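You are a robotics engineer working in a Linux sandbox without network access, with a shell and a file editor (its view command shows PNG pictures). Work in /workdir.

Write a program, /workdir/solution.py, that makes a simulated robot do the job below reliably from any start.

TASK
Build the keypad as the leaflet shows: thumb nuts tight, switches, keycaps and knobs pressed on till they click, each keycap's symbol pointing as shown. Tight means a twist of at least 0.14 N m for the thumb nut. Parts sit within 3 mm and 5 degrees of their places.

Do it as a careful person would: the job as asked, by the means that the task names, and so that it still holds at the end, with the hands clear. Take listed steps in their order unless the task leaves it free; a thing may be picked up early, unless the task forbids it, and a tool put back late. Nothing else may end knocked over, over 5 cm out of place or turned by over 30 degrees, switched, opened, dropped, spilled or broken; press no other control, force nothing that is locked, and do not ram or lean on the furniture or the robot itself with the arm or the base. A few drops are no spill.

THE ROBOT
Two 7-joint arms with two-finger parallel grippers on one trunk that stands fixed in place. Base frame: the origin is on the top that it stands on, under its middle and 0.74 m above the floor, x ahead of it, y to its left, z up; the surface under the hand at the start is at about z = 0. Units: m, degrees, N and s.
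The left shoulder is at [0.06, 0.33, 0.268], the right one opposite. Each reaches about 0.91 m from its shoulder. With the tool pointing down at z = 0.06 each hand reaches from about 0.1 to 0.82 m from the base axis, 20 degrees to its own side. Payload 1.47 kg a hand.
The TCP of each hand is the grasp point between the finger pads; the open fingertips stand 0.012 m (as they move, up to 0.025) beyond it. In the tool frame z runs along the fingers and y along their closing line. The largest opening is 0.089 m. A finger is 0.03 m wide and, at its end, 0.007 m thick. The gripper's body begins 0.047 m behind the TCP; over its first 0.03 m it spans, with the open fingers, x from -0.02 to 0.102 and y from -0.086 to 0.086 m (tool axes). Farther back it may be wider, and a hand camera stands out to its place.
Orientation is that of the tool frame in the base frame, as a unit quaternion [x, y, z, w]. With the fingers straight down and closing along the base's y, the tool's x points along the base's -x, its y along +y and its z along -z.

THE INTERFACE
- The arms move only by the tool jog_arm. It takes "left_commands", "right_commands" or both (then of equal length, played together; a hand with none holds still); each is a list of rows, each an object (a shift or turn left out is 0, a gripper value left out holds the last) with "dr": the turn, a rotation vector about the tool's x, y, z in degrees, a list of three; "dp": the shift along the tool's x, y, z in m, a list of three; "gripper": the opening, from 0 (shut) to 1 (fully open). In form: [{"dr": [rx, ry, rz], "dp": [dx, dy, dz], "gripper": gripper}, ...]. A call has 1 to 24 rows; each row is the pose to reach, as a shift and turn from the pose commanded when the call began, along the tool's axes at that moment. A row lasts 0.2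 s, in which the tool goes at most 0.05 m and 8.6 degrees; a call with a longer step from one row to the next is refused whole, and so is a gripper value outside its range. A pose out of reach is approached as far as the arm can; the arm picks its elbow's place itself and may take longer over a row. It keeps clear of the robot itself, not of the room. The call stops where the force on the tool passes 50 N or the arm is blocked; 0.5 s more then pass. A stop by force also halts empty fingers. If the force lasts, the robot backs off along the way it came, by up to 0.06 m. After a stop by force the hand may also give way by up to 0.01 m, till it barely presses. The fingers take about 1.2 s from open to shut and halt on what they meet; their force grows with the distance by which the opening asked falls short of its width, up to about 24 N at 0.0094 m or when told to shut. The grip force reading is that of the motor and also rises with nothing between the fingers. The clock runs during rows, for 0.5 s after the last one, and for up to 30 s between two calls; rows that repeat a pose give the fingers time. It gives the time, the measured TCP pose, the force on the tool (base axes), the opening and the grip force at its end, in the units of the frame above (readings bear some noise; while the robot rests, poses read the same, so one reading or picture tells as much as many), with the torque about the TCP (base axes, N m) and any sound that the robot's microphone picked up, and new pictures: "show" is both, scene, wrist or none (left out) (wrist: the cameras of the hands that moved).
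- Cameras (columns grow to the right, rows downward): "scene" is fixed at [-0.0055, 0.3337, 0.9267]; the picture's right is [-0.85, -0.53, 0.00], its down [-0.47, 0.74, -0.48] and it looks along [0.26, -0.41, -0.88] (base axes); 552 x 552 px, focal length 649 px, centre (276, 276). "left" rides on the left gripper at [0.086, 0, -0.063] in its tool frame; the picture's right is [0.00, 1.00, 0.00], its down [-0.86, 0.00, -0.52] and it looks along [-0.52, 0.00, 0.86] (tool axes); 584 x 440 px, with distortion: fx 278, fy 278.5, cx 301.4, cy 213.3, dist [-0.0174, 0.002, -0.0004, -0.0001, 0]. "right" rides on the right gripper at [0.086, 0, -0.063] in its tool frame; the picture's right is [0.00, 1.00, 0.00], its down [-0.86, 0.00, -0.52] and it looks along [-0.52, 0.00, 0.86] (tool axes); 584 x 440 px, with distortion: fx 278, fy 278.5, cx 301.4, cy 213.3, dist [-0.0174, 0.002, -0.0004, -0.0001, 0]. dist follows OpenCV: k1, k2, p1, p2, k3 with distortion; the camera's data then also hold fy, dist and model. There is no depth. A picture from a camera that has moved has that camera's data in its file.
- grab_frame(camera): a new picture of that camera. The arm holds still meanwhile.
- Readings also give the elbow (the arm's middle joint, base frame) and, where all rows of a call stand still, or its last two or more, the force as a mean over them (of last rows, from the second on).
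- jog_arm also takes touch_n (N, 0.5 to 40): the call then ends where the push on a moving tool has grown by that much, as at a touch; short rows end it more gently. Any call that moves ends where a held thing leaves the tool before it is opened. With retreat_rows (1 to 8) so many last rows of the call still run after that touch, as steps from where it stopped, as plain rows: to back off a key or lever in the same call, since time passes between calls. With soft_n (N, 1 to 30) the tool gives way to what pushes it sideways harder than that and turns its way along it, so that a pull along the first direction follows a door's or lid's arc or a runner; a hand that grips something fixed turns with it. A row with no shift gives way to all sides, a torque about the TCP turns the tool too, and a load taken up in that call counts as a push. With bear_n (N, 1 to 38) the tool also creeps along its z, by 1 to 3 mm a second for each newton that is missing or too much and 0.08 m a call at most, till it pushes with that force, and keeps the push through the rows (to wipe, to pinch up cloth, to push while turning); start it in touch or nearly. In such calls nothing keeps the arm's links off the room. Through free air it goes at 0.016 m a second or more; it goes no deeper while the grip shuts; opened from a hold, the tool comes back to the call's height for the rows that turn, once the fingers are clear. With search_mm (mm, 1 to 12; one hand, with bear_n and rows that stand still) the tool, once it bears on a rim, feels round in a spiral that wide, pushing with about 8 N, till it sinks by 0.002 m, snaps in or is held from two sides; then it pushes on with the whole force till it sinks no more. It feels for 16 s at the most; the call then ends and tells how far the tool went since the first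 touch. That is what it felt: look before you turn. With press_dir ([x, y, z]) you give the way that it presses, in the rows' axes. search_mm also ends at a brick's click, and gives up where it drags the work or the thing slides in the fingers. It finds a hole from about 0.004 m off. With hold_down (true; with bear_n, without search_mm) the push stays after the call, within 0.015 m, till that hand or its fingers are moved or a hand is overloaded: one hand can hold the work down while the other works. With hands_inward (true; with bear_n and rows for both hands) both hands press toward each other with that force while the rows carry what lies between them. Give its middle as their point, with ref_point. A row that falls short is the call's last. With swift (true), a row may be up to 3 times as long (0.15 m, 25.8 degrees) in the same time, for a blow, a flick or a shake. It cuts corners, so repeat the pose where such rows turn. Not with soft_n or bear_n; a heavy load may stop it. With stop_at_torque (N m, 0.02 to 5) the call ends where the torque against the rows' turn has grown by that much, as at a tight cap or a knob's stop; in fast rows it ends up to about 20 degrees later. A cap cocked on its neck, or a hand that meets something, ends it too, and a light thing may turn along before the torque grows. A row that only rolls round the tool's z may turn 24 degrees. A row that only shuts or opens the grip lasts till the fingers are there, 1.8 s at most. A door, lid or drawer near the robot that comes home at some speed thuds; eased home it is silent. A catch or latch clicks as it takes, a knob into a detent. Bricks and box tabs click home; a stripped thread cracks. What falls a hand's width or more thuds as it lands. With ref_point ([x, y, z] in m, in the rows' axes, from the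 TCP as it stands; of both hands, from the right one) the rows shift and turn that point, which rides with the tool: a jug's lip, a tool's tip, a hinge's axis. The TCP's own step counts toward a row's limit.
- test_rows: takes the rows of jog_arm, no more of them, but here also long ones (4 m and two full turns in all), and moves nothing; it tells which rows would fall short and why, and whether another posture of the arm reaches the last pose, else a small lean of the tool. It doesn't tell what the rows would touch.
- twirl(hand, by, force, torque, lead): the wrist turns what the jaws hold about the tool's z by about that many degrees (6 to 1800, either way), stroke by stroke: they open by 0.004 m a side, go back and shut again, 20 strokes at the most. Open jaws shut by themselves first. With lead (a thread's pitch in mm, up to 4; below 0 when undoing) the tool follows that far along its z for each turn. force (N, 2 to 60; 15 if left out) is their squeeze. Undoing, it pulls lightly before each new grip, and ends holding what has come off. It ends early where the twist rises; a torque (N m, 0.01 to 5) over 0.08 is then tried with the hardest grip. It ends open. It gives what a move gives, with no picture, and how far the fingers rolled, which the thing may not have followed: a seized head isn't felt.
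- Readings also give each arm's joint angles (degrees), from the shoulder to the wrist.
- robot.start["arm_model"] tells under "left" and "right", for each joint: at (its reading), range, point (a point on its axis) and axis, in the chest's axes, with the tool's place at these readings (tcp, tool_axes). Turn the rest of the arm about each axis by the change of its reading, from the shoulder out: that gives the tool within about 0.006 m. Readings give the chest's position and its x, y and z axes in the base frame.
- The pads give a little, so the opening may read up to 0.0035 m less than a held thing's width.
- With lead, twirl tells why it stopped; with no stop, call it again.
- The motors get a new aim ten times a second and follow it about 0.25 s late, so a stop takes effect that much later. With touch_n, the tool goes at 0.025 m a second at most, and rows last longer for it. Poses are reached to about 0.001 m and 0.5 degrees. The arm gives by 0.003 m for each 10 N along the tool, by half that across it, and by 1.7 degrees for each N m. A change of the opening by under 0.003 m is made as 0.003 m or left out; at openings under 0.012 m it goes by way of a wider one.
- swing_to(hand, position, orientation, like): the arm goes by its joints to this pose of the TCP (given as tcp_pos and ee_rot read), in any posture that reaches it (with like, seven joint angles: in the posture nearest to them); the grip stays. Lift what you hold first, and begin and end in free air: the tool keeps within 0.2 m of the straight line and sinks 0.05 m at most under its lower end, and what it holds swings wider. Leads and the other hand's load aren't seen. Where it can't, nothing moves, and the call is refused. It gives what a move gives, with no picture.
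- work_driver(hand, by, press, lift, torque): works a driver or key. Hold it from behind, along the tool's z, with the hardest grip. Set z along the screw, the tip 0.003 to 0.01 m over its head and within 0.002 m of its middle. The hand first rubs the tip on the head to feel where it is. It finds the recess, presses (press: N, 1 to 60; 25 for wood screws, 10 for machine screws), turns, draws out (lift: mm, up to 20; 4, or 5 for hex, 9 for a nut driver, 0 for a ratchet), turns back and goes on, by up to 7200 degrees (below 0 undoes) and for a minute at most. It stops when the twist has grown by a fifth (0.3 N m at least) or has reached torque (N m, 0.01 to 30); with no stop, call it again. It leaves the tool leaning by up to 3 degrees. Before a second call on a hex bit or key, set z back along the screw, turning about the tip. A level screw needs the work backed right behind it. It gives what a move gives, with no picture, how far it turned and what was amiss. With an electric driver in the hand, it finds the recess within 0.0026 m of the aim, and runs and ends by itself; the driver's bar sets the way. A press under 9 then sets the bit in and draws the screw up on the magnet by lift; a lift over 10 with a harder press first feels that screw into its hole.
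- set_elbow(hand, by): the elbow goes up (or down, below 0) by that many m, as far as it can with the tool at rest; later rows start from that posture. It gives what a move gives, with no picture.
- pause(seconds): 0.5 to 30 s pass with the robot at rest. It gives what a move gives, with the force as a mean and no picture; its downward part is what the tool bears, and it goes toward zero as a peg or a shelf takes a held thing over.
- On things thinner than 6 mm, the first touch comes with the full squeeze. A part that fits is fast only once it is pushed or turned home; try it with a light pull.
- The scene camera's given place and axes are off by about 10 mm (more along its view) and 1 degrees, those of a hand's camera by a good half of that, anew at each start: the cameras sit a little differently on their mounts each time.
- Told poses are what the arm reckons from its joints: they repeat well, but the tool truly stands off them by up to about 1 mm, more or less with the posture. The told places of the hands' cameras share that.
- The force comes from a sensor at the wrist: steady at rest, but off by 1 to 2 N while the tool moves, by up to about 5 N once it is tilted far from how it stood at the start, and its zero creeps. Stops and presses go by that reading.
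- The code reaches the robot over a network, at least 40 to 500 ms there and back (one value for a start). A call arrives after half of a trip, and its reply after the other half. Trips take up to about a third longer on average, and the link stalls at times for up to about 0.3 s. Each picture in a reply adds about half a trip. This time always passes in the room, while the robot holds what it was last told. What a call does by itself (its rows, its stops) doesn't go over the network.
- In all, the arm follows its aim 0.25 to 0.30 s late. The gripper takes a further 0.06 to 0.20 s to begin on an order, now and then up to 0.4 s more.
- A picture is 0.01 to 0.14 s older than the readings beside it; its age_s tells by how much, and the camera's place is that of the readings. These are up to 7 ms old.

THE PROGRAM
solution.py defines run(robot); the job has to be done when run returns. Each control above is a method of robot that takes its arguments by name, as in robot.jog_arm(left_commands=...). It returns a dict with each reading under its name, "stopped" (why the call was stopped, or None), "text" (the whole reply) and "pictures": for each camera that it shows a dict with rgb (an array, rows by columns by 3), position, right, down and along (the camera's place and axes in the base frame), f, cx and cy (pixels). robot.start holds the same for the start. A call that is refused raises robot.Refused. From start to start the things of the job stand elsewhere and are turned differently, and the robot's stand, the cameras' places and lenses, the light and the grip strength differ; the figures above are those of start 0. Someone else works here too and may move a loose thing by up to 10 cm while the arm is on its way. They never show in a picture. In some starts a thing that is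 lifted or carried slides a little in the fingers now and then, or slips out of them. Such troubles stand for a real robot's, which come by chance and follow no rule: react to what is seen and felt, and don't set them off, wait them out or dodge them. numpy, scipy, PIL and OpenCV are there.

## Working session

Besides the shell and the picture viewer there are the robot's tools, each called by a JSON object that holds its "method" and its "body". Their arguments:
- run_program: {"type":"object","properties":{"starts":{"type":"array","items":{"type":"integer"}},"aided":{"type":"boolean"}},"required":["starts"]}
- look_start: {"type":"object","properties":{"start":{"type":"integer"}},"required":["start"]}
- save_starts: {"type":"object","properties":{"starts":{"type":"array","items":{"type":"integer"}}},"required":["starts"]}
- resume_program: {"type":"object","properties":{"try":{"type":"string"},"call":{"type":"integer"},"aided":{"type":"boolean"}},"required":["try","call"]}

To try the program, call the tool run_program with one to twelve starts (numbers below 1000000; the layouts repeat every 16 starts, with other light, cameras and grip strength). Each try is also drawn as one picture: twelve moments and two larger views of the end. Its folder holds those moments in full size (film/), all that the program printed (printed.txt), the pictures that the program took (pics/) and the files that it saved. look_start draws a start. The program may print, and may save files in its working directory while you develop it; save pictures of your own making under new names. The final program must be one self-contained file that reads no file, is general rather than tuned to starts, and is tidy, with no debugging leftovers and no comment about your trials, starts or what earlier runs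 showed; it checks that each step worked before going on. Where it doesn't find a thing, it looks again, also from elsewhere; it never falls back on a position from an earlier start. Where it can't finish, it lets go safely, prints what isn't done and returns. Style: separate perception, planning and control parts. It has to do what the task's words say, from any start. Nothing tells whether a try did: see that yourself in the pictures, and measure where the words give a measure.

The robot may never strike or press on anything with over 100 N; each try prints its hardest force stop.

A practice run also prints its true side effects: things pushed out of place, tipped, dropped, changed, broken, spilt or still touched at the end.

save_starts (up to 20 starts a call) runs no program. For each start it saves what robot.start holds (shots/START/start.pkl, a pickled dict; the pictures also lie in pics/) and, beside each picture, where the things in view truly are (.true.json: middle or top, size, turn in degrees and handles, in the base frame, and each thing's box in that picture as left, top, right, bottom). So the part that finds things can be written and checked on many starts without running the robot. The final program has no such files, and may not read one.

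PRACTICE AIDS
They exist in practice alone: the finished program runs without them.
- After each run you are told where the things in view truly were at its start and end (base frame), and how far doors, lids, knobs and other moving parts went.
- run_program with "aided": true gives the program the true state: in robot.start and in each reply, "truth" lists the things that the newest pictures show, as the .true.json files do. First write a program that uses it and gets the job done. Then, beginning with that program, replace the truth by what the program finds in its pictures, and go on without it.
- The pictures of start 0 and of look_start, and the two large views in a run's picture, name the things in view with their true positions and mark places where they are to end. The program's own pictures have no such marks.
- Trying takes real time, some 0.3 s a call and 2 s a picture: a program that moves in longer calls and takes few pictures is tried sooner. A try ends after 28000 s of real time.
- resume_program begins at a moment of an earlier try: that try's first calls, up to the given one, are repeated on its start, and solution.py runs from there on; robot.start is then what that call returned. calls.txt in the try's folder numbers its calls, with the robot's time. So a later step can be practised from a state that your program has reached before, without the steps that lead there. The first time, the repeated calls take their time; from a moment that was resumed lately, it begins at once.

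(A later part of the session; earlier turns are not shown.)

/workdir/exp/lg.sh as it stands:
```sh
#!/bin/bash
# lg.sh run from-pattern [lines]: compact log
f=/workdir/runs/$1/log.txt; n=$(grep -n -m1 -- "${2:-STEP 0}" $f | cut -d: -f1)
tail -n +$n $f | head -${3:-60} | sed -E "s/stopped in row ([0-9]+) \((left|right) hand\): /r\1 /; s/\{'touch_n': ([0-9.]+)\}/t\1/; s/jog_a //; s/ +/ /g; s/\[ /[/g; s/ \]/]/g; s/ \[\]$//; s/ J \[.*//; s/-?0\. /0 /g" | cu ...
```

```bash
cd /workdir && cat src/f_control.py
```

```text
# ==========================================================================
# Control: moving, feeling and looking with one arm
# ==========================================================================

CALL_ROWS = 24
NUT_PITCH = 0.8


class Setback(Exception):
    """A step didn't go as planned; the robot looks the table over and tries again."""


@dataclass
class Load:
    """A part in the fingers: its pose in the tool's frame, and how the camera saw it there."""
    part: Part
    width: float
    held: np.ndarray
    seen: np.ndarray


class Arm:
    """One arm. It keeps track of the commanded pose, from which the robot counts its rows."""

    def __init__(self, robot, hand):
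        self.robot, self.hand, self.lens = robot, hand, Lens()
        self.load = None
        self.rest(robot.start)

    def rest(self, reply):
        """Takes in a reply after which the commanded pose is the measured one."""
        self.reply = reply
        self.aim, self.aim_samples = self.pose, 3

    def reading(self, name):
        return self.reply[f"{self.hand}_{name}"]

    def reports(self, words):
        return words in self.reply["text"]

    @property
    def pose(self):
        return make_pose(Rotation.from_quat(self.reading("ee_rot")).as_matrix(),
                         self.reading("tcp_pos"))

    @property
    def opening(self):
        return self.reading("grip_width")

    @property
    def outline(self):
        """Points all over the hand and what it holds, in the tool's frame."""
        points = hand_points(round(self.opening, 3))
        if self.load is None:
            return points
        corners = transform(self.load.held, self.load.part.shape.corners)
        return np.vstack([points, corners.repeat(2, 0)])

    def rows(self, path, opening=None):
        """Rows for a path; their turns run on past half a turn without a jump."""
        grip = {} if opening is None else {"gripper": float(np.clip(opening / FULL_OPENING, 0, 1))}
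        rows, last = [], np.zeros(3)
        for step in (invert(self.aim) @ pose for pose in path):
            vector = rotation_vector(step)
            options = vector + np.outer((0, -360, 360), unit(vector))
            last = options[np.argmin(np.linalg.norm(options - last, axis=1))]
            rows.append(dict(dp=step[:3, 3].tolist(), dr=last.tolist(), **grip))
        return {f"{self.hand}_commands": rows}

    def reaches(self, path):
        if min(stretch(self.hand, pose) for pose in path) < LEAST_STRETCH:
            return False
        picks = np.unique(np.linspace(len(path) - 1, 0, CALL_ROWS).round().astype(int))
        try:
            reply = self.robot.test_rows(**self.rows([path[i] for i in picks]))
        except self.robot.Refused:
            return False
        return "every row is in reach" in reply["text"]

    def follow(self, path, opening=None, **options):
        """Runs along a path; tells whether its end was reached without a stop."""
        for first in range(0, len(path), CALL_ROWS):
            leg = path[first:first + CALL_ROWS]
            self.reply = self.robot.jog_arm(**self.rows(leg, opening), **options)
            error = invert(leg[-1]) @ self.pose
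            arrived = not self.reply["stopped"] and np.linalg.norm(error[:3, 3]) < 4 * MM
            if arrived and "bear_n" not in options:
                self.aim_samples = min(self.aim_samples + 1, 8)
                error = np.r_[error[:3, 3], np.radians(rotation_vector(error))]
                self.aim = leg[-1] @ small_pose(error / self.aim_samples)
            elif self.reports("lies on the row's line"):
                nearest = min(leg, key=lambda pose: abs(pose[2, 3] - self.pose[2, 3]))
                self.aim = shift(z=self.pose[2, 3] - nearest[2, 3]) @ nearest
            else:
                self.rest(self.reply)
            if self.load and (self.reports("left the tool") or self.opening < 0.5 * self.load.width):
                kind, self.load = self.load.part.kind, None
                raise Setback(f"the {kind} slipped out of the fingers")
            if not arrived:
                return False
        return True

    def move(self, target):
        if not self.follow(straight_path(self.aim, target)):
            raise Setback("the arm was stopped on a short move")

    def rise(self, height=HOVER):
        self.follow(straight_path(self.aim, shift(z=height) @ self.aim))

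    def creep(self, targets, force):
        """Goes slowly through poses, ending downward; tells whether it touched something."""
        stops = [self.aim, *targets]
        return not self.follow([pose for start, end in zip(stops, stops[1:])
                                for pose in straight_path(start, end, 0.003)], touch_n=force)

    def route(self, start, end, obstacles, before=()):
        """The safest way between two poses that the arm can follow after a path, or None."""
        ways = routes(self.hand, start, end, self.outline, obstacles)[:4]
        return next((way for way in ways if self.reaches([*before, *way])), None)

    def fly(self, ends, obstacles):
        """Goes through free air to the first of the poses that is in reach."""
        for end in ends:
            way = self.route(self.aim, end, obstacles)
            if way:
                if not self.follow(way):
                    raise Setback("the arm was stopped on its way")
                return end
        raise Setback("a place is out of the arm's reach")

    @property
    def twisted(self):
        """Whether the elbow has wandered so far aside that the joints may run out."""
        joints = self.reading("joint angles")
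        return abs(joints[2]) > 70 or abs(joints[4]) > 40

    def swing(self, end):
        """Goes by the joints to an upright pose high in the air, with the elbow straight up."""
        side = 1 if self.hand == "left" else -1
        like = [-side * bearing(self.hand, end)[0], -30, 0, 145, 0, 65,
                side * (wrist_angle(self.hand, end) - 180)]
        try:
            self.rest(self.robot.swing_to(
                hand=self.hand, position=end[:3, 3].tolist(), like=[float(angle) for angle in like],
                orientation=Rotation.from_matrix(end[:3, :3]).as_quat().tolist()))
        except self.robot.Refused as refusal:
            raise Setback("the arm can't swing clear") from refusal

    def grip(self, opening):
        self.follow([self.aim], opening)

    def release(self, slack=0.008):
        self.load = None
        self.grip(self.opening + slack)

    def press(self, force):
        """Pushes along the fingers with a force; tells whether something clicked."""
        self.follow([self.aim] * 10, bear_n=force)
        return self.reports("snap")

    def twirl(self, degrees, torque):
        """Screws down what lies between the fingers; tells whether the torque was reached."""
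        self.load = None
        self.rest(self.robot.twirl(hand=self.hand, by=float(degrees), torque=torque, lead=NUT_PITCH))
        return self.reports("rose to the torque")

    def look(self):
        picture = self.robot.grab_frame(camera=self.hand)["pictures"][self.hand]
        return View(picture, self.lens, self.pose, self.opening)
```

```bash
cd /workdir && cat src/e_planning.py
```

```text
# ==========================================================================
# Planning: what lies where, and how a hand can get at it
# ==========================================================================

SHOULDERS = {"left": np.array([0.06, 0.33]), "right": np.array([0.06, -0.33])}
ROBOT_FEET = ((SHOULDERS["left"], 0.064), (SHOULDERS["right"], 0.064), (np.zeros(2), 0.045))
SHOULDER_HEIGHT = 0.268
LEAST_STRETCH = 0.13  # Folded tighter than this, an arm swings its elbow down to the table.
FINGERS_DOWN = make_pose(np.diag([-1.0, 1.0, -1.0]))
ROW_SHIFT, ROW_TURN = 0.045, 7.8
HALF_FINGER = 0.015
HOVER = 0.055
FLIP_PITCH = -64


@dataclass(eq=False)
class Grasp:
    """A way to take a part; purpose is "fit", "move" or "flip"."""
    hand: str
    tool: np.ndarray
    width: float
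    opening: float
    purpose: str
    cost: float
    spin: float = 0.0


class Obstacles:
    """Height maps of all that a hand has to keep clear of."""

    def __init__(self, room, but=None):
        known = np.zeros(MAP_SIZE, np.float32)
        for solid, pose in room.blockers(but):
            inside = cv2.fillConvexPoly(np.zeros(MAP_SIZE, np.uint8), footprint(solid, pose), 1) > 0
            top = transform(pose, solid.high)
            normal = pose[:3, 2]
            if normal[2] > 0.8:
                heights = top[0, 2] - (MAP_POINTS[inside] - top[0, :2]) @ normal[:2] / normal[2]
            else:
                heights = transform(pose, solid.corners)[:, 2].max()
            known[inside] = np.maximum(known[inside], heights)
        for middle, radius in ROBOT_FEET:
            distance = np.linalg.norm(MAP_POINTS - middle, axis=-1)
            known[distance < radius] = 0.012
            known[distance < radius - 0.018] = 0.4
        self.maps = np.dstack([cv2.dilate(known, disc(0.003)), cv2.dilate(known, disc(0.009)),
                               np.float32(room.clutter)])
        self.clearance = CELL * cv2.distanceTransform(
            np.uint8((known == 0) & (room.clutter == 0)), cv2.DIST_L2, 5)

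    def risk(self, points):
        """0 where the points are clear of everything, 10 and more where they hit a known thing."""
        heights = sample(self.maps, to_cells(points), cv2.INTER_NEAREST)
        depths = np.where(heights > 0, heights - points[..., 2:], 0).reshape(-1, 3)
        hit, close, unsure = np.clip(depths.max(0), 0, None)
        return (10 * (hit > 0) + 20 * np.mean(depths[:, 0] > 0) + 1.2 * (close > 0)
                + 4 * np.tanh(unsure / 0.012) + 20 * np.mean(depths[:, 2] > 0))

    def hand_risk(self, tool, opening):
        return self.risk(transform(tool, hand_points(round(opening, 3))))


def tool_pose(position, yaw, pitch=0.0):
    """The tool with its fingers down. At yaw 0 they close along y and the camera is at -x;
    a pitch above 0 lowers the camera's side."""
    return flat_pose(*position, yaw) @ turn("y", -pitch) @ FINGERS_DOWN


def heading(tool):
    return np.degrees(np.arctan2(-tool[0, 1], tool[1, 1]))


def bearing(hand, pose):
    """The direction and distance of a pose from a hand's shoulder."""
    x, y = pose[:2, 3] - SHOULDERS[hand]
    return np.degrees(np.arctan2(y, x)), np.hypot(x, y)


def wrist_angle(hand, tool):
    return (heading(tool) - bearing(hand, tool)[0]) % 360


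def stretch(hand, tool):
    """How far the wrist joint is from the shoulder, with the elbow straight up."""
    flange = (tool @ shift(z=-0.247))[:3, 3] - (*SHOULDERS[hand], SHOULDER_HEIGHT)
    outward = unit(flange * (1, 1, 0))
    return np.linalg.norm(flange - 0.076 * unit(outward - outward @ tool[:3, 2] * tool[:3, 2]))


def strain(hand, tool):
    """0 for a pose in the middle of an arm's range, growing toward its limits."""
    distance, span = bearing(hand, tool)[1], stretch(hand, tool)
    forearm = bearing(hand, tool @ shift(z=-0.27))[1]
    outward = np.degrees(np.arcsin(np.clip((distance - forearm) / 0.27, -1, 1)))
    other = bearing(HANDS[hand == "left"], tool)[1]
    return (20 * (span < LEAST_STRETCH + 0.004) + max(0.16 - span, 0) * 50
            + max(span - 0.38, 0) * 5 + max(span - 0.59, 0) * 150 + max(0.25 - other, 0) * 60
            + max(outward - 10 - 90 * max(distance - 0.3, 0), 0) * 0.3
            + max(abs(wrist_angle(hand, tool) - 175) - 150, 0) * 0.12)


def straight_path(start, end, step=ROW_SHIFT):
    motion = invert(start) @ end
    vector = np.r_[motion[:3, 3], np.radians(rotation_vector(motion))]
    count = int(np.ceil(max(np.linalg.norm(vector[:3]) / step,
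                            np.degrees(np.linalg.norm(vector[3:])) / ROW_TURN, 1e-6)))
    return [start @ small_pose(vector * i / count) for i in range(1, count + 1)]


def arc_path(hand, start, end):
    """A way round the shoulder on which the wrist stays within its range."""
    def coordinates(pose):
        lean = rotation_vector(turn("z", -heading(pose)) @ pose @ FINGERS_DOWN)
        return np.r_[bearing(hand, pose), pose[2, 3], wrist_angle(hand, pose), lean]

    def pose_at(direction, distance, z, wrist, *lean):
        angle = np.radians(direction)
        x, y = SHOULDERS[hand] + distance * np.array([np.cos(angle), np.sin(angle)])
        return (flat_pose(x, y, z, direction + wrist)
                @ small_pose(np.r_[0, 0, 0, np.radians(lean)]) @ FINGERS_DOWN)

    first, last = coordinates(start), coordinates(end)
    change = last - first
    length = np.linalg.norm([np.radians(change[0]) * max(first[1], last[1]), *change[1:3]])
    angle = np.linalg.norm([change[0] + change[3], *change[4:]])
    count = int(np.ceil(max(length / ROW_SHIFT, angle / ROW_TURN, abs(change[3]) / 12, 1e-6)))
    return [pose_at(*(first + change * i / count)) for i in range(1, count + 1)]


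def open_air(hand, tool, z):
    """An upright pose with about the same wrist angle, away from the robot and the far side."""
    side = 1 if hand == "right" else -1
    direction = side * np.clip(side * bearing(hand, tool)[0], 30, 60)
    x, y = SHOULDERS[hand] + 0.33 * turn("z", direction)[:2, 0]
    return tool_pose((x, y, z), direction + np.clip(wrist_angle(hand, tool), 30, 330))


def routes(hand, start, end, points, obstacles):
    """Ways through free air for a hand whose outline is the points, the safest first."""
    def raised(pose, floor):
        return shift(z=max(floor - transform(pose, points)[:, 2].min(), 0)) @ pose

    if gap(start, end) < 3 * MM and np.linalg.norm(rotation_vector(invert(start) @ end)) < 3:
        return [straight_path(start, end)]
    ways = []
    for floor, detour in itertools.product((0.05, 0.09, 0.15), (False, True)):
        stops = [start, raised(start, floor), raised(end, floor), end]
        if detour:
            stops[2:2] = [open_air(hand, stop, stop[2, 3]) for stop in stops[1:3]]
        path = [pose for a, b in zip(stops, stops[1:]) if not np.allclose(a, b, atol=1e-4)
                for pose in arc_path(hand, a, b)] or [end]
        flight = [pose for pose in path if min(gap(pose, start), gap(pose, end)) > 0.004] or [end]
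        cost = max(obstacles.risk(transform(pose, points[::2]) - (0, 0, 0.008))
                   + max(strain(hand, pose) - 3, 0) for pose in flight)
        ways.append((cost + 8 * floor + 0.7 * detour, path))
    return [path for _, path in sorted(ways, key=lambda way: way[0])]


def level_frame(part):
    """A level frame under a small part's middle; if it lies on its side, its top faces -x."""
    up = part.pose[:3, 2]
    on_side = abs(up[2]) < np.cos(np.radians(20))
    yaw = np.degrees(np.arctan2(-up[1], -up[0])) if on_side else yaw_of(part.pose)
    return flat_pose(*part.middle[:2, 3], part.corners[:, 2].min(), yaw), on_side


def pinch(frame, x, y, tip, yaw, pitch, width, middle=0.0, aside=0.0):
    """The tool round the point (x, y, middle) of a frame, its lowest corner at the height tip."""
    sine, cosine = np.sin(np.radians(pitch)), np.cos(np.radians(pitch))
    depth = (middle - tip - HALF_FINGER * abs(sine) + aside * sine) / cosine
    return frame @ tool_pose((x, y, middle), yaw, pitch) @ shift(-aside, 0, depth - tip_reach(width))


def holds(part):
    """The ways to close the fingers on a part, as (tool, width, purpose, cost)."""
    pitches = (12, -12, 24, -24, 34, -36, -48)
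    if part.kind in LARGE:
        for x, y, tip, yaw, width, cost, fits in LARGE_HOLDS[part.kind]:
            for pitch in (0,) + pitches:
                low = tip if pitch == 0 or part.kind != "weight" else 1.5
                tool = pinch(part.pose, x * MM, y * MM, low * MM, yaw, pitch, width * MM,
                             (low + 5) * MM)
                purpose = "fit" if fits and pitch == 0 else "move"
                yield tool, width * MM, purpose, cost + abs(pitch) / 30
        return
    frame, on_side = level_frame(part)
    middle = part.middle[2, 3] - frame[2, 3]
    level = tilt_of(part.pose) < 3
    for yaw in range(0, 360, 30):
        square = yaw % 90 == 0 or (part.kind in ROUND and not on_side)
        width = np.ptp(transform(invert(frame @ turn("z", yaw)), part.corners)[:, 1])
        if square and part.toppled and (yaw == 0 or not on_side):
            for pitch in (10, 0):
                tool = pinch(frame, 0, 0, 1.2 * MM, yaw, pitch, width, middle, -8 * MM)
                yield tool, width, "flip", 1 - pitch / 10
        if square and level and not part.toppled:
            tip, neck = SMALL_HOLDS.get(part.kind, SMALL_HOLDS["cap"])
            for aside in (0, 5, -5):
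                tool = pinch(frame, 0, 0, tip * MM, yaw, 0, neck * MM, middle, aside * MM)
                yield tool, neck * MM, "fit", abs(aside) * 0.3
        for pitch, aside in [(0, 0), (0, 9), (0, -9)] + [(p, np.sign(p) * 8) for p in pitches]:
            tool = pinch(frame, 0, 0, 1.3 * MM, yaw, pitch, width, middle, aside * MM)
            yield tool, width, "move", abs(pitch) / 30 + 0.2 * bool(aside) + 5 * (not square)


def fitting_cost(hand, tool, width, room, obstacles):
    """How awkward a tool pose at the keypad is; the camera should look along the keypad."""
    local = invert(room.case.pose) @ tool
    camera = transform(local, CAMERA_MOUNT[:3, 3])
    return (strain(hand, tool) + obstacles.hand_risk(tool, width + 0.007)
            + 2.5 * abs(np.sin(np.radians(heading(local)))) + 4 * max(abs(camera[0]) - 0.08, 0))


def spins(part, tool):
    """The turns about its own axis with which a part is right at its site."""
    if part.kind in ROUND:
        return [yaw - heading(invert(part.pose) @ tool) for yaw in range(0, 360, 90)]
    return {"weight": (0, 180), "switch": (0, 90, 180, 270)}.get(part.kind, (0,))


def grasps(part, site, room, obstacles, busy_hand=None):
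    """The grasps for a part, the best first; without a site, only those that move it aside."""
    found = []
    for tool, width, purpose, cost in holds(part):
        risk, opening = min(
            (obstacles.hand_risk(tool, opening) + extra, opening) for opening, extra in
            ((min(width + 0.014, FULL_OPENING), 0), (min(width + 0.008, FULL_OPENING), 0.5)))
        cost += risk + sum(3 for failed in room.failed_grasps if gap(failed, tool) < 0.012
                           and np.linalg.norm(rotation_vector(invert(failed) @ tool)) < 8)
        for hand in HANDS:
            grasp = Grasp(hand, tool, width, opening, purpose,
                          cost + strain(hand, tool) + 0.4 * (hand != busy_hand))
            if purpose == "fit" and site is not None:
                for spin in spins(part, tool):
                    goal = room.case.pose @ site.release @ turn("z", spin) @ invert(part.pose) @ tool
                    extra = (fitting_cost(hand, goal, width, room, obstacles)
                             + abs(wrist_angle(hand, goal) - wrist_angle(hand, tool)) / 600)
                    found.append(replace(grasp, cost=grasp.cost + extra, spin=spin))
            found.append(grasp if purpose == "flip" else
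                         replace(grasp, purpose="move", cost=grasp.cost + 4.5))
    return sorted(found, key=lambda grasp: grasp.cost)


def carried_along(tool, old, new):
    """A tool pose that follows a part's middle from an old pose to a new one, and keeps its lean."""
    return (shift(*new[:3, 3]) @ turn("z", yaw_of(new @ invert(old))) @ shift(*-old[:3, 3]) @ tool)


def lookouts(grasp, part, obstacles):
    """Poses over a grasp from which the camera sees the part as steeply as it can."""
    for ahead in (0.07, 0.045, 0.02):
        step = transform(turn("z", heading(grasp.tool)), (ahead, 0, HOVER))
        pose = shift(*step) @ grasp.tool
        _, down, along = transform(invert(pose @ CAMERA_MOUNT), part.middle[:3, 3])
        if (part.kind in SMALL and abs(down) < 0.55 * along
                and obstacles.hand_risk(shift(z=-0.01) @ pose, grasp.opening) < 0.5):
            yield pose
    yield shift(z=HOVER) @ grasp.tool


def workable(case, room):
    """Whether a hand can work, and turn right round, at both ends of a case that stands there."""
    ends = [case @ shift(x * MM, y * MM) for x, y in STUDS]
    for end in ends:
        ring = transform(end, lift_ring(circle(110), 0))
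        if sample(room.clutter, to_cells(ring)).max() > 0.09 or any(
                np.linalg.norm(end[:2, 3] - foot) < 0.12 + radius for foot, radius in ROBOT_FEET):
            return False
    return any(all(0.21 < bearing(hand, end)[1] < 0.66 for end in ends) for hand in HANDS)


def resting_pose(load, yaw, flip):
    """How a held part stands when it first meets the table, with its middle over the origin."""
    part = load.part
    if flip:
        pose = tool_pose((0, 0, 0), yaw, FLIP_PITCH) @ load.held
    elif part.kind in LARGE:
        pose = turn("z", yaw)
    else:
        pose = turn("z", yaw) @ invert(level_frame(part)[0]) @ part.pose
    body = np.vstack([part.shape.corners, transform(invert(load.held), hand_points(load.width))])
    return shift(*-(pose @ part.shape.middle)[:2, 3], -transform(pose, body)[:, 2].min()) @ pose


def resting_places(load, hand, tool, room, flip=False):
    """Tool poses that set a held part down on free table, the best first."""
    part, obstacles, places = load.part, Obstacles(room, load.part), []
    spots = MAP_POINTS[::8, ::8].reshape(-1, 2)
    distances = np.linalg.norm(spots - SHOULDERS[hand], axis=1)
    spots = spots[(distances > 0.24) & (distances < 0.58) & (spots[:, 0] > 0.17)
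                  & (np.abs(spots[:, 1]) < 0.3)]
    patch = np.array(list(itertools.product(*(
        np.linspace(-side / 2, side / 2, int(side / 0.008) + 2) for side in part.shape.size[:2]))))
    for yaw in range(0, 360, 15):
        pose, options = resting_pose(load, yaw, flip), []
        covered = spots[:, None] + patch @ turn("z", -yaw_of(pose))[:2, :2]
        free = sample(obstacles.clearance, to_cells(covered)).min(1)
        costs = (10 * (free < 0.004) - 3 * np.minimum(free / 0.035, 1)
                 + 2 * np.linalg.norm(spots - tool[:2, 3], axis=1))
        for i in np.argsort(costs)[:150 if part.kind == "case" or flip else 12]:
            goal = shift(*spots[i]) @ pose @ invert(load.held)
            wrist = wrist_angle(hand, goal)
            if not (flip and abs(wrist % 180 - 90) > 20
                    or part.kind == "case" and not workable(goal @ load.held, room)):
                options.append((costs[i] + strain(hand, goal) + abs(wrist - wrist_angle(hand, tool)) / 300
                                + obstacles.hand_risk(goal, load.width + 0.012), goal))
        if options:
            cost, goal = min(options, key=lambda option: option[0])
            site = room.next_site(part.kind)
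            if site is not None and not flip and not part.toppled:
                cost += grasps(Part(part.kind, goal @ load.held), site, room, obstacles)[0].cost
            places.append((cost, goal))
    return [goal for _, goal in sorted(places, key=lambda place: place[0])]
```

```bash
cd /workdir && cat src/d_room.py
```

```text
# ==========================================================================
# Perception: what lies where
# ==========================================================================

@dataclass(eq=False)
class Part:
    kind: str
    pose: np.ndarray

    @property
    def shape(self):
        return SHAPES[self.kind]

    @property
    def corners(self):
        return transform(self.pose, self.shape.corners)

    @property
    def middle(self):
        return self.pose @ self.shape.middle

    @property
    def toppled(self):
        return self.pose[2, 2] < np.cos(np.radians(45 if self.kind in LARGE else 20))

    @property
    def blockers(self):
        return [(solid, self.pose) for solid in self.shape.solids]

    def look_closer(self, views, blockers):
        """Fits the part afresh in close views; tells whether they show it."""
        if self.kind in LARGE:
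            level = tilt_of(self.pose) < 0.01
            pose, rise = settle(self.pose) if level else (self.pose, 3)
            pose = refine(self.shape, pose, views, play(5, rise, 3 * (not level), 5),
                          (10, 8, 6, 4, 3, 2, 1.5, 1.5), blockers)
        elif tilt_of(self.pose) > 3 or self.toppled:
            pose = fit_tumbled(self.kind, self.middle[:3, 3], views, 3, blockers)[1]
        else:
            pose = fit_upright(self.kind, self.pose, views, 8 if len(views) == 1 else 1, blockers)[1]
        before, now = (support(self.shape, pose, [view], blockers) for view in (views[0], views[-1]))
        seen = now > max(0.36, 0.6 * before)
        if seen:
            self.pose = pose
        return seen


def colour_share(part, views, blockers=()):
    """How much of a part's body shows its colour in the views, leaving glare out."""
    spread = np.linspace(-0.35, 0.35, 6)
    top = part.shape.solids[0].high[0, 2] if part.kind in LARGE else part.shape.size[2]
    points = transform(part.pose, np.array(list(itertools.product(spread, spread, (0.3, 0.7))))
                       * (*part.shape.size[:2], top))
    values = []
    for view in views:
        pixels = view.project(points[view.sees(points, blockers)])
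        pixels = pixels[sample(view.rgb, pixels).max(-1, initial=0) < 245]
        values += list(likeness(sample(tint_picture(view), pixels), part.kind) > 0.1)
    return np.mean(values) if values else 1.0


def see_in_hand(part, held, view, resting):
    """Fits a held part near a pose in the tool's frame: (support, pose in that frame)."""
    if part.kind in WIDE:
        freedom, reaches = play(5, 3, 5, 5), (8, 6, 4, 3, 2, 1.5, 1.5)
    else:
        yaw = 3 * (part.kind not in ROUND)
        freedom = play(2, 0, 0, yaw) if resting else play(0.03, 2, 1, yaw)
        reaches = (4, 3, 2, 1.5, 1.5)
    pose = refine(part.shape, view.tool @ held, [view], freedom, reaches)
    return support(part.shape, pose, [view]), invert(view.tool) @ pose


def calibrate(views):
    """Finds each camera's mount and colour cast from its views of the fingers and large parts."""
    for own in views.values():
        calibrate_on_fingers(own)
        own[0].lens.grey = find_grey(own)
    parts, every = [], sum(views.values(), [])
    for kind in ("board", "plate", "case", "weight"):
        quality, pose = find_large(kind, every, [b for part in parts for b in part.blockers])
        if quality > 0.36:
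            parts.append(Part(kind, pose))
    for own in views.values():
        calibrate_on_parts(own, [(part.shape, part.pose) for part in parts])


class Room:
    """What is known of the table: the keypad so far, the loose parts and the clutter."""

    def __init__(self):
        self.case, self.keypad, self.fitted = None, case_shape(), []
        self.loose, self.on_site = [], None
        self.clutter = np.zeros(MAP_SIZE, np.float32)
        self.failed_grasps, self.mirages = [], []

    def next_site(self, kind):
        return next((site for site in SITES if site.kind == kind and site not in self.fitted), None)

    def missing(self, kind):
        """How many parts of a kind are neither fitted nor known to lie anywhere."""
        known = self.fitted + self.loose + [part for part in (self.case, self.on_site) if part]
        return COUNTS[kind] - sum(thing.kind == kind for thing in known)

    def believable(self, pose):
        """False for a place where close looks have twice found nothing."""
        return sum(gap(pose, other) < 0.008 for other in self.mirages) < 2

    def take_in(self, site):
        self.fitted.append(site)
        self.on_site = None
        self.keypad.add(SHAPES[site.kind], site.seat)

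    def take_away(self, part):
        """Notes that a part is lifted; if it was propped up, the prop is still there."""
        if part in self.loose:
            self.loose.remove(part)
        prop = transform(part.pose, part.shape.solids[0].low)[:, 2].max()
        if part.kind in LARGE and prop > 5 * MM:
            area = cv2.fillConvexPoly(np.zeros(MAP_SIZE, np.float32),
                                      footprint(part.shape, part.pose), float(prop))
            self.clutter = np.maximum(self.clutter, cv2.dilate(area, disc(0.03)))

    def blockers(self, but=None):
        keypad = [] if self.case is None or but is self.case else self.keypad.solids
        others = [part for part in self.loose + [self.on_site] if part and part is not but]
        return ([(solid, self.case.pose) for solid in keypad]
                + [blocker for part in others for blocker in part.blockers])

    def blockers_near(self, part):
        middle, reach = part.middle[:3, 3], np.linalg.norm(part.shape.size) / 2 + 0.04
        return [(solid, pose) for solid, pose in self.blockers(part)
                if solid.depth(transform(invert(pose), middle)) > -reach]

    def lying_on(self, part):
        """The loose parts that cover a part, wholly or partly."""
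        def cells(body):
            mask = np.zeros(MAP_SIZE, np.uint8)
            return cv2.fillConvexPoly(mask, footprint(body.shape, body.pose), 1) > 0

        def height(body, points):
            if body.kind in SMALL:
                return body.middle[2, 3]
            origin, normal = body.pose[:3, 3], body.pose[:3, 2]
            return origin[2] - (points.mean(0) - origin[:2]) @ normal[:2] / normal[2]

        mine, covers = cells(part), []
        for other in self.loose:
            shared = MAP_POINTS[mine & cells(other)]
            if other is not part and len(shared) > 25 and (height(other, shared)
                                                           > height(part, shared) + 2 * MM):
                covers.append(other)
        return covers

    def track_keypad(self, views, guess=None, blockers=()):
        """Fits the keypad afresh near where it was; tells whether the views show it."""
        guess = self.case.pose if guess is None else guess
        pose = refine(self.keypad, guess, views, play(5, 1, 0, 2), (8, 6, 4, 3, 2, 1.5, 1.5),
                      blockers, flat_pose(*guess[:2, 3], 0, yaw_of(guess)))
        seen = support(self.keypad, pose, views, blockers) > 0.36
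        if seen:
            self.case.pose = pose
        return seen

    def find_keypad(self, views):
        """Finds the keypad again, wherever it has been moved, by the part that lies on top."""
        if self.track_keypad(best_views(views, self.keypad, self.case.pose, 5)):
            return True
        top = next((site.kind for site in (PLATE_SITE, BOARD_SITE) if site in self.fitted), "case")
        pose = find_large(top, views)[1]
        if pose is None:
            return False
        pose = flat_pose(*pose[:2, 3], 0, yaw_of(pose))
        return self.track_keypad(best_views(views, self.keypad, pose, 5), stripe_side(pose, views))

    def inspect(self, site, views):
        """The part that stands in or on a site, if the views show one."""
        shape, seat, others = SHAPES[site.kind], self.case.pose @ site.seat, []
        if site.kind in LARGE:
            pose = refine(shape, seat, views, play(3, 5, 3, 3), (6, 5, 4, 3, 2, 1.5, 1.5))
        else:
            others = [blocker for other in self.fitted if other != site
                      for blocker in Part(other.kind, self.case.pose @ other.seat).blockers]
            rises = np.outer(np.arange(-1, site.rim - site.z + 1, 0.5), (0, 0, MM))
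            pose = refine(shape, search(shape, seat, views, rises, 1.0, others)[0][1], views,
                          play(0.5, 2, 0, 3 * (site.kind not in ROUND)), (2, 1.5, 1.5), others)
        part = Part(site.kind, pose)
        coloured = site.kind in ROUND or colour_share(part, views, others) > 0.25
        return part if coloured and support(shape, pose, views, others) > 0.35 else None

    def add_large(self, kinds, views):
        for kind in filter(self.missing, kinds):
            quality, pose = find_large(kind, views, self.blockers(), self.believable)
            if quality > 0.42 and kind == "case":
                self.case = Part(kind, stripe_side(pose, views))
            elif quality > 0.42:
                self.loose.append(Part(kind, pose))

    def read(self, views, site):
        """Takes stock of the table from views all over it, while work goes on at a site."""
        self.loose, self.on_site = [], None
        if self.fitted:
            self.find_keypad(views)
        else:
            self.case = None
            self.add_large(("board", "plate", "case"), views)
        if self.case and site:
            near = best_views(views, SHAPES[site.kind], self.case.pose @ site.seat, 4)
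            self.on_site = self.inspect(site, near)
        self.add_large(("board", "plate") if self.fitted else ("weight",), views)
        for kind, pose in find_small(views, self.blockers()):
            if self.missing(kind) and self.believable(pose):
                self.loose.append(Part(kind, pose))
        self.clutter = np.float32(find_clutter(views, self.blockers()))

    def find_strays(self, kind, views):
        """Adds the missing parts of a small kind that lie toppled, or on top of something."""
        parts = self.loose + [Part(site.kind, self.case.pose @ site.seat) for site in self.fitted]
        taken = [part.middle[:3, 3] for part in parts + [self.on_site] if part and part.kind in SMALL]
        for quality, pose in find_fallen(kind, views, self.blockers(), taken):
            part = Part(kind, pose)
            if (quality > 0.4 and self.missing(kind) > 0
                    and all(gap(part.middle, other.middle) > 0.012 for other in self.loose
                            if other.kind in SMALL)
                    and self.believable(part.middle)):
                self.loose.append(part)
        self.clutter = np.float32(find_clutter(views, self.blockers()))
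```

```bash
cd /workdir && exp/lg.sh 027_start2 "STEP 6" 90 | grep -v "swing\|t4 z\|track True"; echo ------; exp/lg.sh 027_start1 "STEP 21" 80 | grep -v "swing\|t4 z\|track True"
```

```text
[327 654s v73] STEP 6 start_nut ('nut', 84, 0) call 327
[331 661s v73] CHOOSE nut [130.16 -222.16 0.01 0.] right move cost 5.9 head -120 wrist 183 tilt 24 open 36 spin 0 span 0.163
[335 668s v74] closer nut True sup 0.76 d [-0.65 -0.12 -0.01 0 0 -0.] z 0.0 col 0.84 true d[0.49 0.27 0.5] yaw -114.0 tilt 0
[336 670s v74] SETBACK the arm was stopped on a short move
[390 748s v90] inspect nut none
[390 748s v90] SURVEY 4 cpu 12 views 16 case [282.42 -29.47 -0.8 -87.57] missing {} odd
[394 767s v90] CHOOSE nut [130.99 -222.03 0.01 0.] right move cost 5.9 head -120 wrist 183 tilt 24 open 36 spin 0 span 0.163
[398 774s v91] closer nut True sup 0.83 d [-1.17 -0.13 0 0 0 -0.] z 0.0 col 0.87 true d[0.18 0.16 0.49] yaw -114.0 tilt 0
[399 776s v91] SETBACK the arm was stopped on a short move
[452 852s v107] inspect nut none
[452 852s v107] SURVEY 5 cpu 11 views 16 case [282.8 -29.44 -0.28 -87.54] missing {} odd
[456 870s v107] CHOOSE nut [130.29 -221.76 0.01 -0.] right move cost 5.9 head -120 wrist 183 tilt 24 open 36 spin 0 span 0.163
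[460 877s v108] closer nut True sup 0.78 d [-0.78 -0.4 0 0 0 -0.] z 0.0 col 0.86 true d[0.49 0.16 0.49] yaw -114.0 tilt 0
[461 879s v108] SETBACK the arm was stopped on a short move
[514 953s v124] inspect nut none
[514 953s v124] SURVEY 6 cpu 59 views 16 case [282.34 -29.21 -0.03 -87.64] missing {} odd [('switch', array([222.73, 40.15, 1.9 , 0.14, -4.26, 79.92]))]
[518 989s v124] CHOOSE nut [130.84 -222.45 0.01 0.] right move cost 5.9 head -120 wrist 183 tilt 24 open 36 spin 0 span 0.163
[522 996s v125] closer nut True sup 0.78 d [-1.27 -0.13 0 0 0 -0.] z 0.0 col 0.89 true d[0.43 0.58 0.49] yaw -114.0 tilt 0
[523 999s v125] SETBACK the arm was stopped on a short move
[527 1005s v125] END real 1025 cpu 142
------
[885 1459s v198] STEP 21 click_on ('knob', 44, -16) call 885
[889 1464s v198] CHOOSE knob [230.28 -120.66 10.15 -27.65] left flip cost 0.7 head 63 wrist 134 tilt 10 open 34 spin 0 span 0.450
[893 1472s v199] closer knob True sup 0.75 d [-0.04 -0.99 14.29 174.58 -31.65 169.7] z 8.7 col 1.00 
[894 1479s v199] l {} z 84.3 F [0.9, 0.8, -0.2] w 33.3 ['left hand out of reach, approached as far as the arm can: row 23 (row 23: joint 7 at its end (1 is at the shoulder); short by 0.001 m and 4.0 d
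[895 1479s v199] l {} z 71.1 F [0.8, 0.4, -0.2] w 33.3 ['left hand out of reach, approached as far as the arm can: row 1 (row 1: joint 7 at its end (1 is at the shoulder); short by 0.024 m and 1.0 deg
[895 1479s v199] SETBACK the arm was stopped on a short move
[952 1544s v215] inspect knob none
[952 1544s v215] SURVEY 6 cpu 43 views 16 case [345.75 -55.59 -0.69 -91.71] missing {} odd [('knob', array([230.74, -120.92, 10.92, 81.34, -38.8 , -26.25]))]
[959 1585s v215] CHOOSE knob [230.74 -120.92 10.92 -26.25] left flip cost 0.8 head 64 wrist 135 tilt 10 open 34 spin 0 span 0.451
[963 1591s v216] closer knob True sup 0.71 d [-0.48 -2.15 14.24 -179.79 -3.71 -178.82] z 8.8 col 1.00 
[964 1597s v216] l {} z 86.5 F [0.4, 0.5, -0.1] w 33.6 ['left hand out of reach, approached as far as the arm can: row 23 (row 23: joint 7 at its end (1 is at the shoulder); short by 0.001 m and 4.0 d
[965 1598s v216] l {} z 70.6 F [0.2, 0.5, -0.3] w 33.6 ['left hand out of reach, approached as far as the arm can: row 1 (row 1: joint 7 at its end (1 is at the shoulder); short by 0.022 m and 1.0 deg
[965 1598s v216] SETBACK the arm was stopped on a short move
[1021 1662s v232] inspect knob none
[1021 1662s v232] SURVEY 7 cpu 42 views 16 case [345.31 -55.32 -1.48 -91.72] missing {} odd [('knob', array([230.25, -120.51, 10.13, 82.82, -38.24, -26.5]))]
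[1028 1703s v232] CHOOSE knob [230.25 -120.51 10.13 -26.5] left flip cost 0.8 head 63 wrist 134 tilt 10 open 34 spin 0 span 0.450
[1032 1707s v233] closer knob True sup 0.75 d [0.01 -0.46 14.81 178.84 7.65 -177.55] z 9.4 col 1.00 
[1033 1713s v233] l {} z 84.1 F [0.8, 0.4, -0.3] w 33.6 ['left hand out of reach, approached as far as the arm can: row 23 (row 23: joint 7 at its end (1 is at the shoulder); short by 0.001 m and 4.0 
[1034 1714s v233] l {} z 71.4 F [0.5, 0.5, 0.0] w 33.6 ['left hand out of reach, approached as far as the arm can: row 1 (row 1: joint 7 at its end (1 is at the shoulder); short by 0.023 m and 1.0 deg
[1034 1714s v233] SETBACK the arm was stopped on a short move
[1090 1780s v249] inspect knob none
[1090 1780s v249] SURVEY 8 cpu 42 views 16 case [345.55 -55.23 -0.58 -91.71] missing {} odd [('knob', array([566.35, -146.6 , 53.86, 6.73, -76.42, -87.62]))]
[1097 1821s v249] CHOOSE knob [566.35 -146.6 53.86 -87.62] left flip cost 9.9 head 3 wrist 48 tilt 10 open 34 spin 0 span 0.581
[1101 1827s v250] closer knob True sup 0.60 d [-0.14 -12.61 -5.7 -36.38 1.28 2.08] z 40.3 col 0.90 
[1104 1829s v251] closer knob False sup 0.37 d [0 0 0 0 0 -0.] z 40.3 col 0.55 
[1104 1829s v251] SETBACK the knob isn't where it was
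[1108 1837s v251] END real 2006 cpu 293
```

```bash
cd /workdir && ls runs/027_start2 | grep -v pkl; sed -n '332,338p' runs/027_start2/calls.txt | cut -c1-900; grep -n "^\[33[1-6] " runs/027_start2/log.txt | cut -c1-600; exp/lg.sh 027_start1 "STEP 20" 40 | grep -v "swing\|t4 z\|track True" | cut -c1-260
```

```text
calls.txt
film
film.png
log.txt
pics
printed.txt
solution.py
332 662.4 s test_rows
333 666.0 s jog_arm
334 668.3 s jog_arm
335 668.8 s grab_frame
336 670.3 s jog_arm
337 671.5 s jog_arm
338 672.2 s test_rows
85:[331 661s v73] CHOOSE nut [ 130.16 -222.16    0.01    0.  ] right move cost 5.9 head -120 wrist 183 tilt 24 open 36 spin 0 span 0.163
86:[335 668s v74]   closer nut True sup 0.76 d [-0.65 -0.12 -0.01 -0.    0.   -0.  ] z 0.0 col 0.84 true d[0.49 0.27 0.5 ] yaw -114.0 tilt 0
87:[336 670s v74] SETBACK the arm was stopped on a short move
[794 1324s v174] STEP 20 click_on ('knob', 44, 16) call 794
[795 1324s v174] CHOOSE knob [248.28 -34.32 0 -0.] left fit cost 0.4 head -120 wrist 303 tilt 0 open 34 spin 120 span 0.334
[799 1329s v175] closer knob True sup 0.46 d [0.04 -0.13 0 0 0 -0.] z 0.0 col 1.00 
[802 1331s v176] closer knob True sup 0.51 d [0.17 -0.98 -0.01 0 0 0.] z -0.0 col 0.99 
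[805 1335s v177] inhand knob rest sup 0.62 d(tool) [0.71 -0.07 0.] [0 0 -0.] 
[808 1339s v177] l {} z 80.1 F [0.1, 0.3, -0.9] w 0.0 part [40.25 8.5 50.8 0.16 0.32 118.15] ['r4 the held thing left the tool']
[808 1339s v177] SETBACK the knob slipped out of the fingers
[861 1398s v193] inspect knob none
[861 1398s v193] SURVEY 5 cpu 51 views 16 case [345.58 -55.15 -0.32 -91.65] missing {} odd [('knob', array([230.28, -120.66, 10.15, 79.17, -47.06, -27.65]))]
[865 1431s v193] CHOOSE knob [312.46 -187.56 0.02 0.] right fit cost 0.0 head -90 wrist 241 tilt 0 open 34 spin 90 span 0.214
[869 1439s v194] closer knob True sup 0.49 d [0.23 0.14 -0.03 0 0 -0.] z -0.0 col 1.00 
[872 1442s v195] closer knob True sup 0.57 d [-0.08 -0.04 0.02 0 0 -0.] z 0.0 col 0.99 
[875 1447s v196] inhand knob rest sup 0.62 d(tool) [0.01 0.01 0.] [0 0 0.] 
[880 1451s v197] inhand knob air sup 0.64 d(tool) [-0.01 -0.01 -0.01] [0.08 -0.57 -0.] 
[881 1454s v197] r t3 z 59.1 F [-1.7, 0.1, 1.0] w 19.9 part [43.59 16.14 30.26 0.08 -0.08 89.76] ['r7 touch']
[882 1456s v197] r {'bear_n': 22} z 52.3 F [-9.0, -2.1, 21.9] w 19.2 part [41.64 16.24 23.46 0 0 89.76] ['heard: snap']
[885 1459s v198] inspect knob [0.47 0.2 -1.14 0 0 0.] sup 0.72 col 1.00 
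[885 1459s v198] STEP 21 click_on ('knob', 44, -16) call 885
[889 1464s v198] CHOOSE knob [230.28 -120.66 10.15 -27.65] left flip cost 0.7 head 63 wrist 134 tilt 10 open 34 spin 0 span 0.450
[893 1472s v199] closer knob True sup 0.75 d [-0.04 -0.99 14.29 174.58 -31.65 169.7] z 8.7 col 1.00 
[894 1479s v199] l {} z 84.3 F [0.9, 0.8, -0.2] w 33.3 ['left hand out of reach, approached as far as the arm can: row 23 (row 23: joint 7 at its end (1 is at the shoulder); short by 0.001 m and 4.0 d
[895 1479s v199] l {} z 71.1 F [0.8, 0.4, -0.2] w 33.3 ['left hand out of reach, approached as far as the arm can: row 1 (row 1: joint 7 at its end (1 is at the shoulder); short by 0.024 m and 1.0 deg
[895 1479s v199] SETBACK the arm was stopped on a short move
[952 1544s v215] inspect knob none
[952 1544s v215] SURVEY 6 cpu 43 views 16 case [345.75 -55.59 -0.69 -91.71] missing {} odd [('knob', array([230.74, -120.92, 10.92, 81.34, -38.8 , -26.25]))]
[959 1585s v215] CHOOSE knob [230.74 -120.92 10.92 -26.25] left flip cost 0.8 head 64 wrist 135 tilt 10 open 34 spin 0 span 0.451
[963 1591s v216] closer knob True sup 0.71 d [-0.48 -2.15 14.24 -179.79 -3.71 -178.82] z 8.8 col 1.00 
[964 1597s v216] l {} z 86.5 F [0.4, 0.5, -0.1] w 33.6 ['left hand out of reach, approached as far as the arm can: row 23 (row 23: joint 7 at its end (1 is at the shoulder); short by 0.001 m and 4.0 d
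[965 1598s v216] l {} z 70.6 F [0.2, 0.5, -0.3] w 33.6 ['left hand out of reach, approached as far as the arm can: row 1 (row 1: joint 7 at its end (1 is at the shoulder); short by 0.022 m and 1.0 deg
[965 1598s v216] SETBACK the arm was stopped on a short move
```

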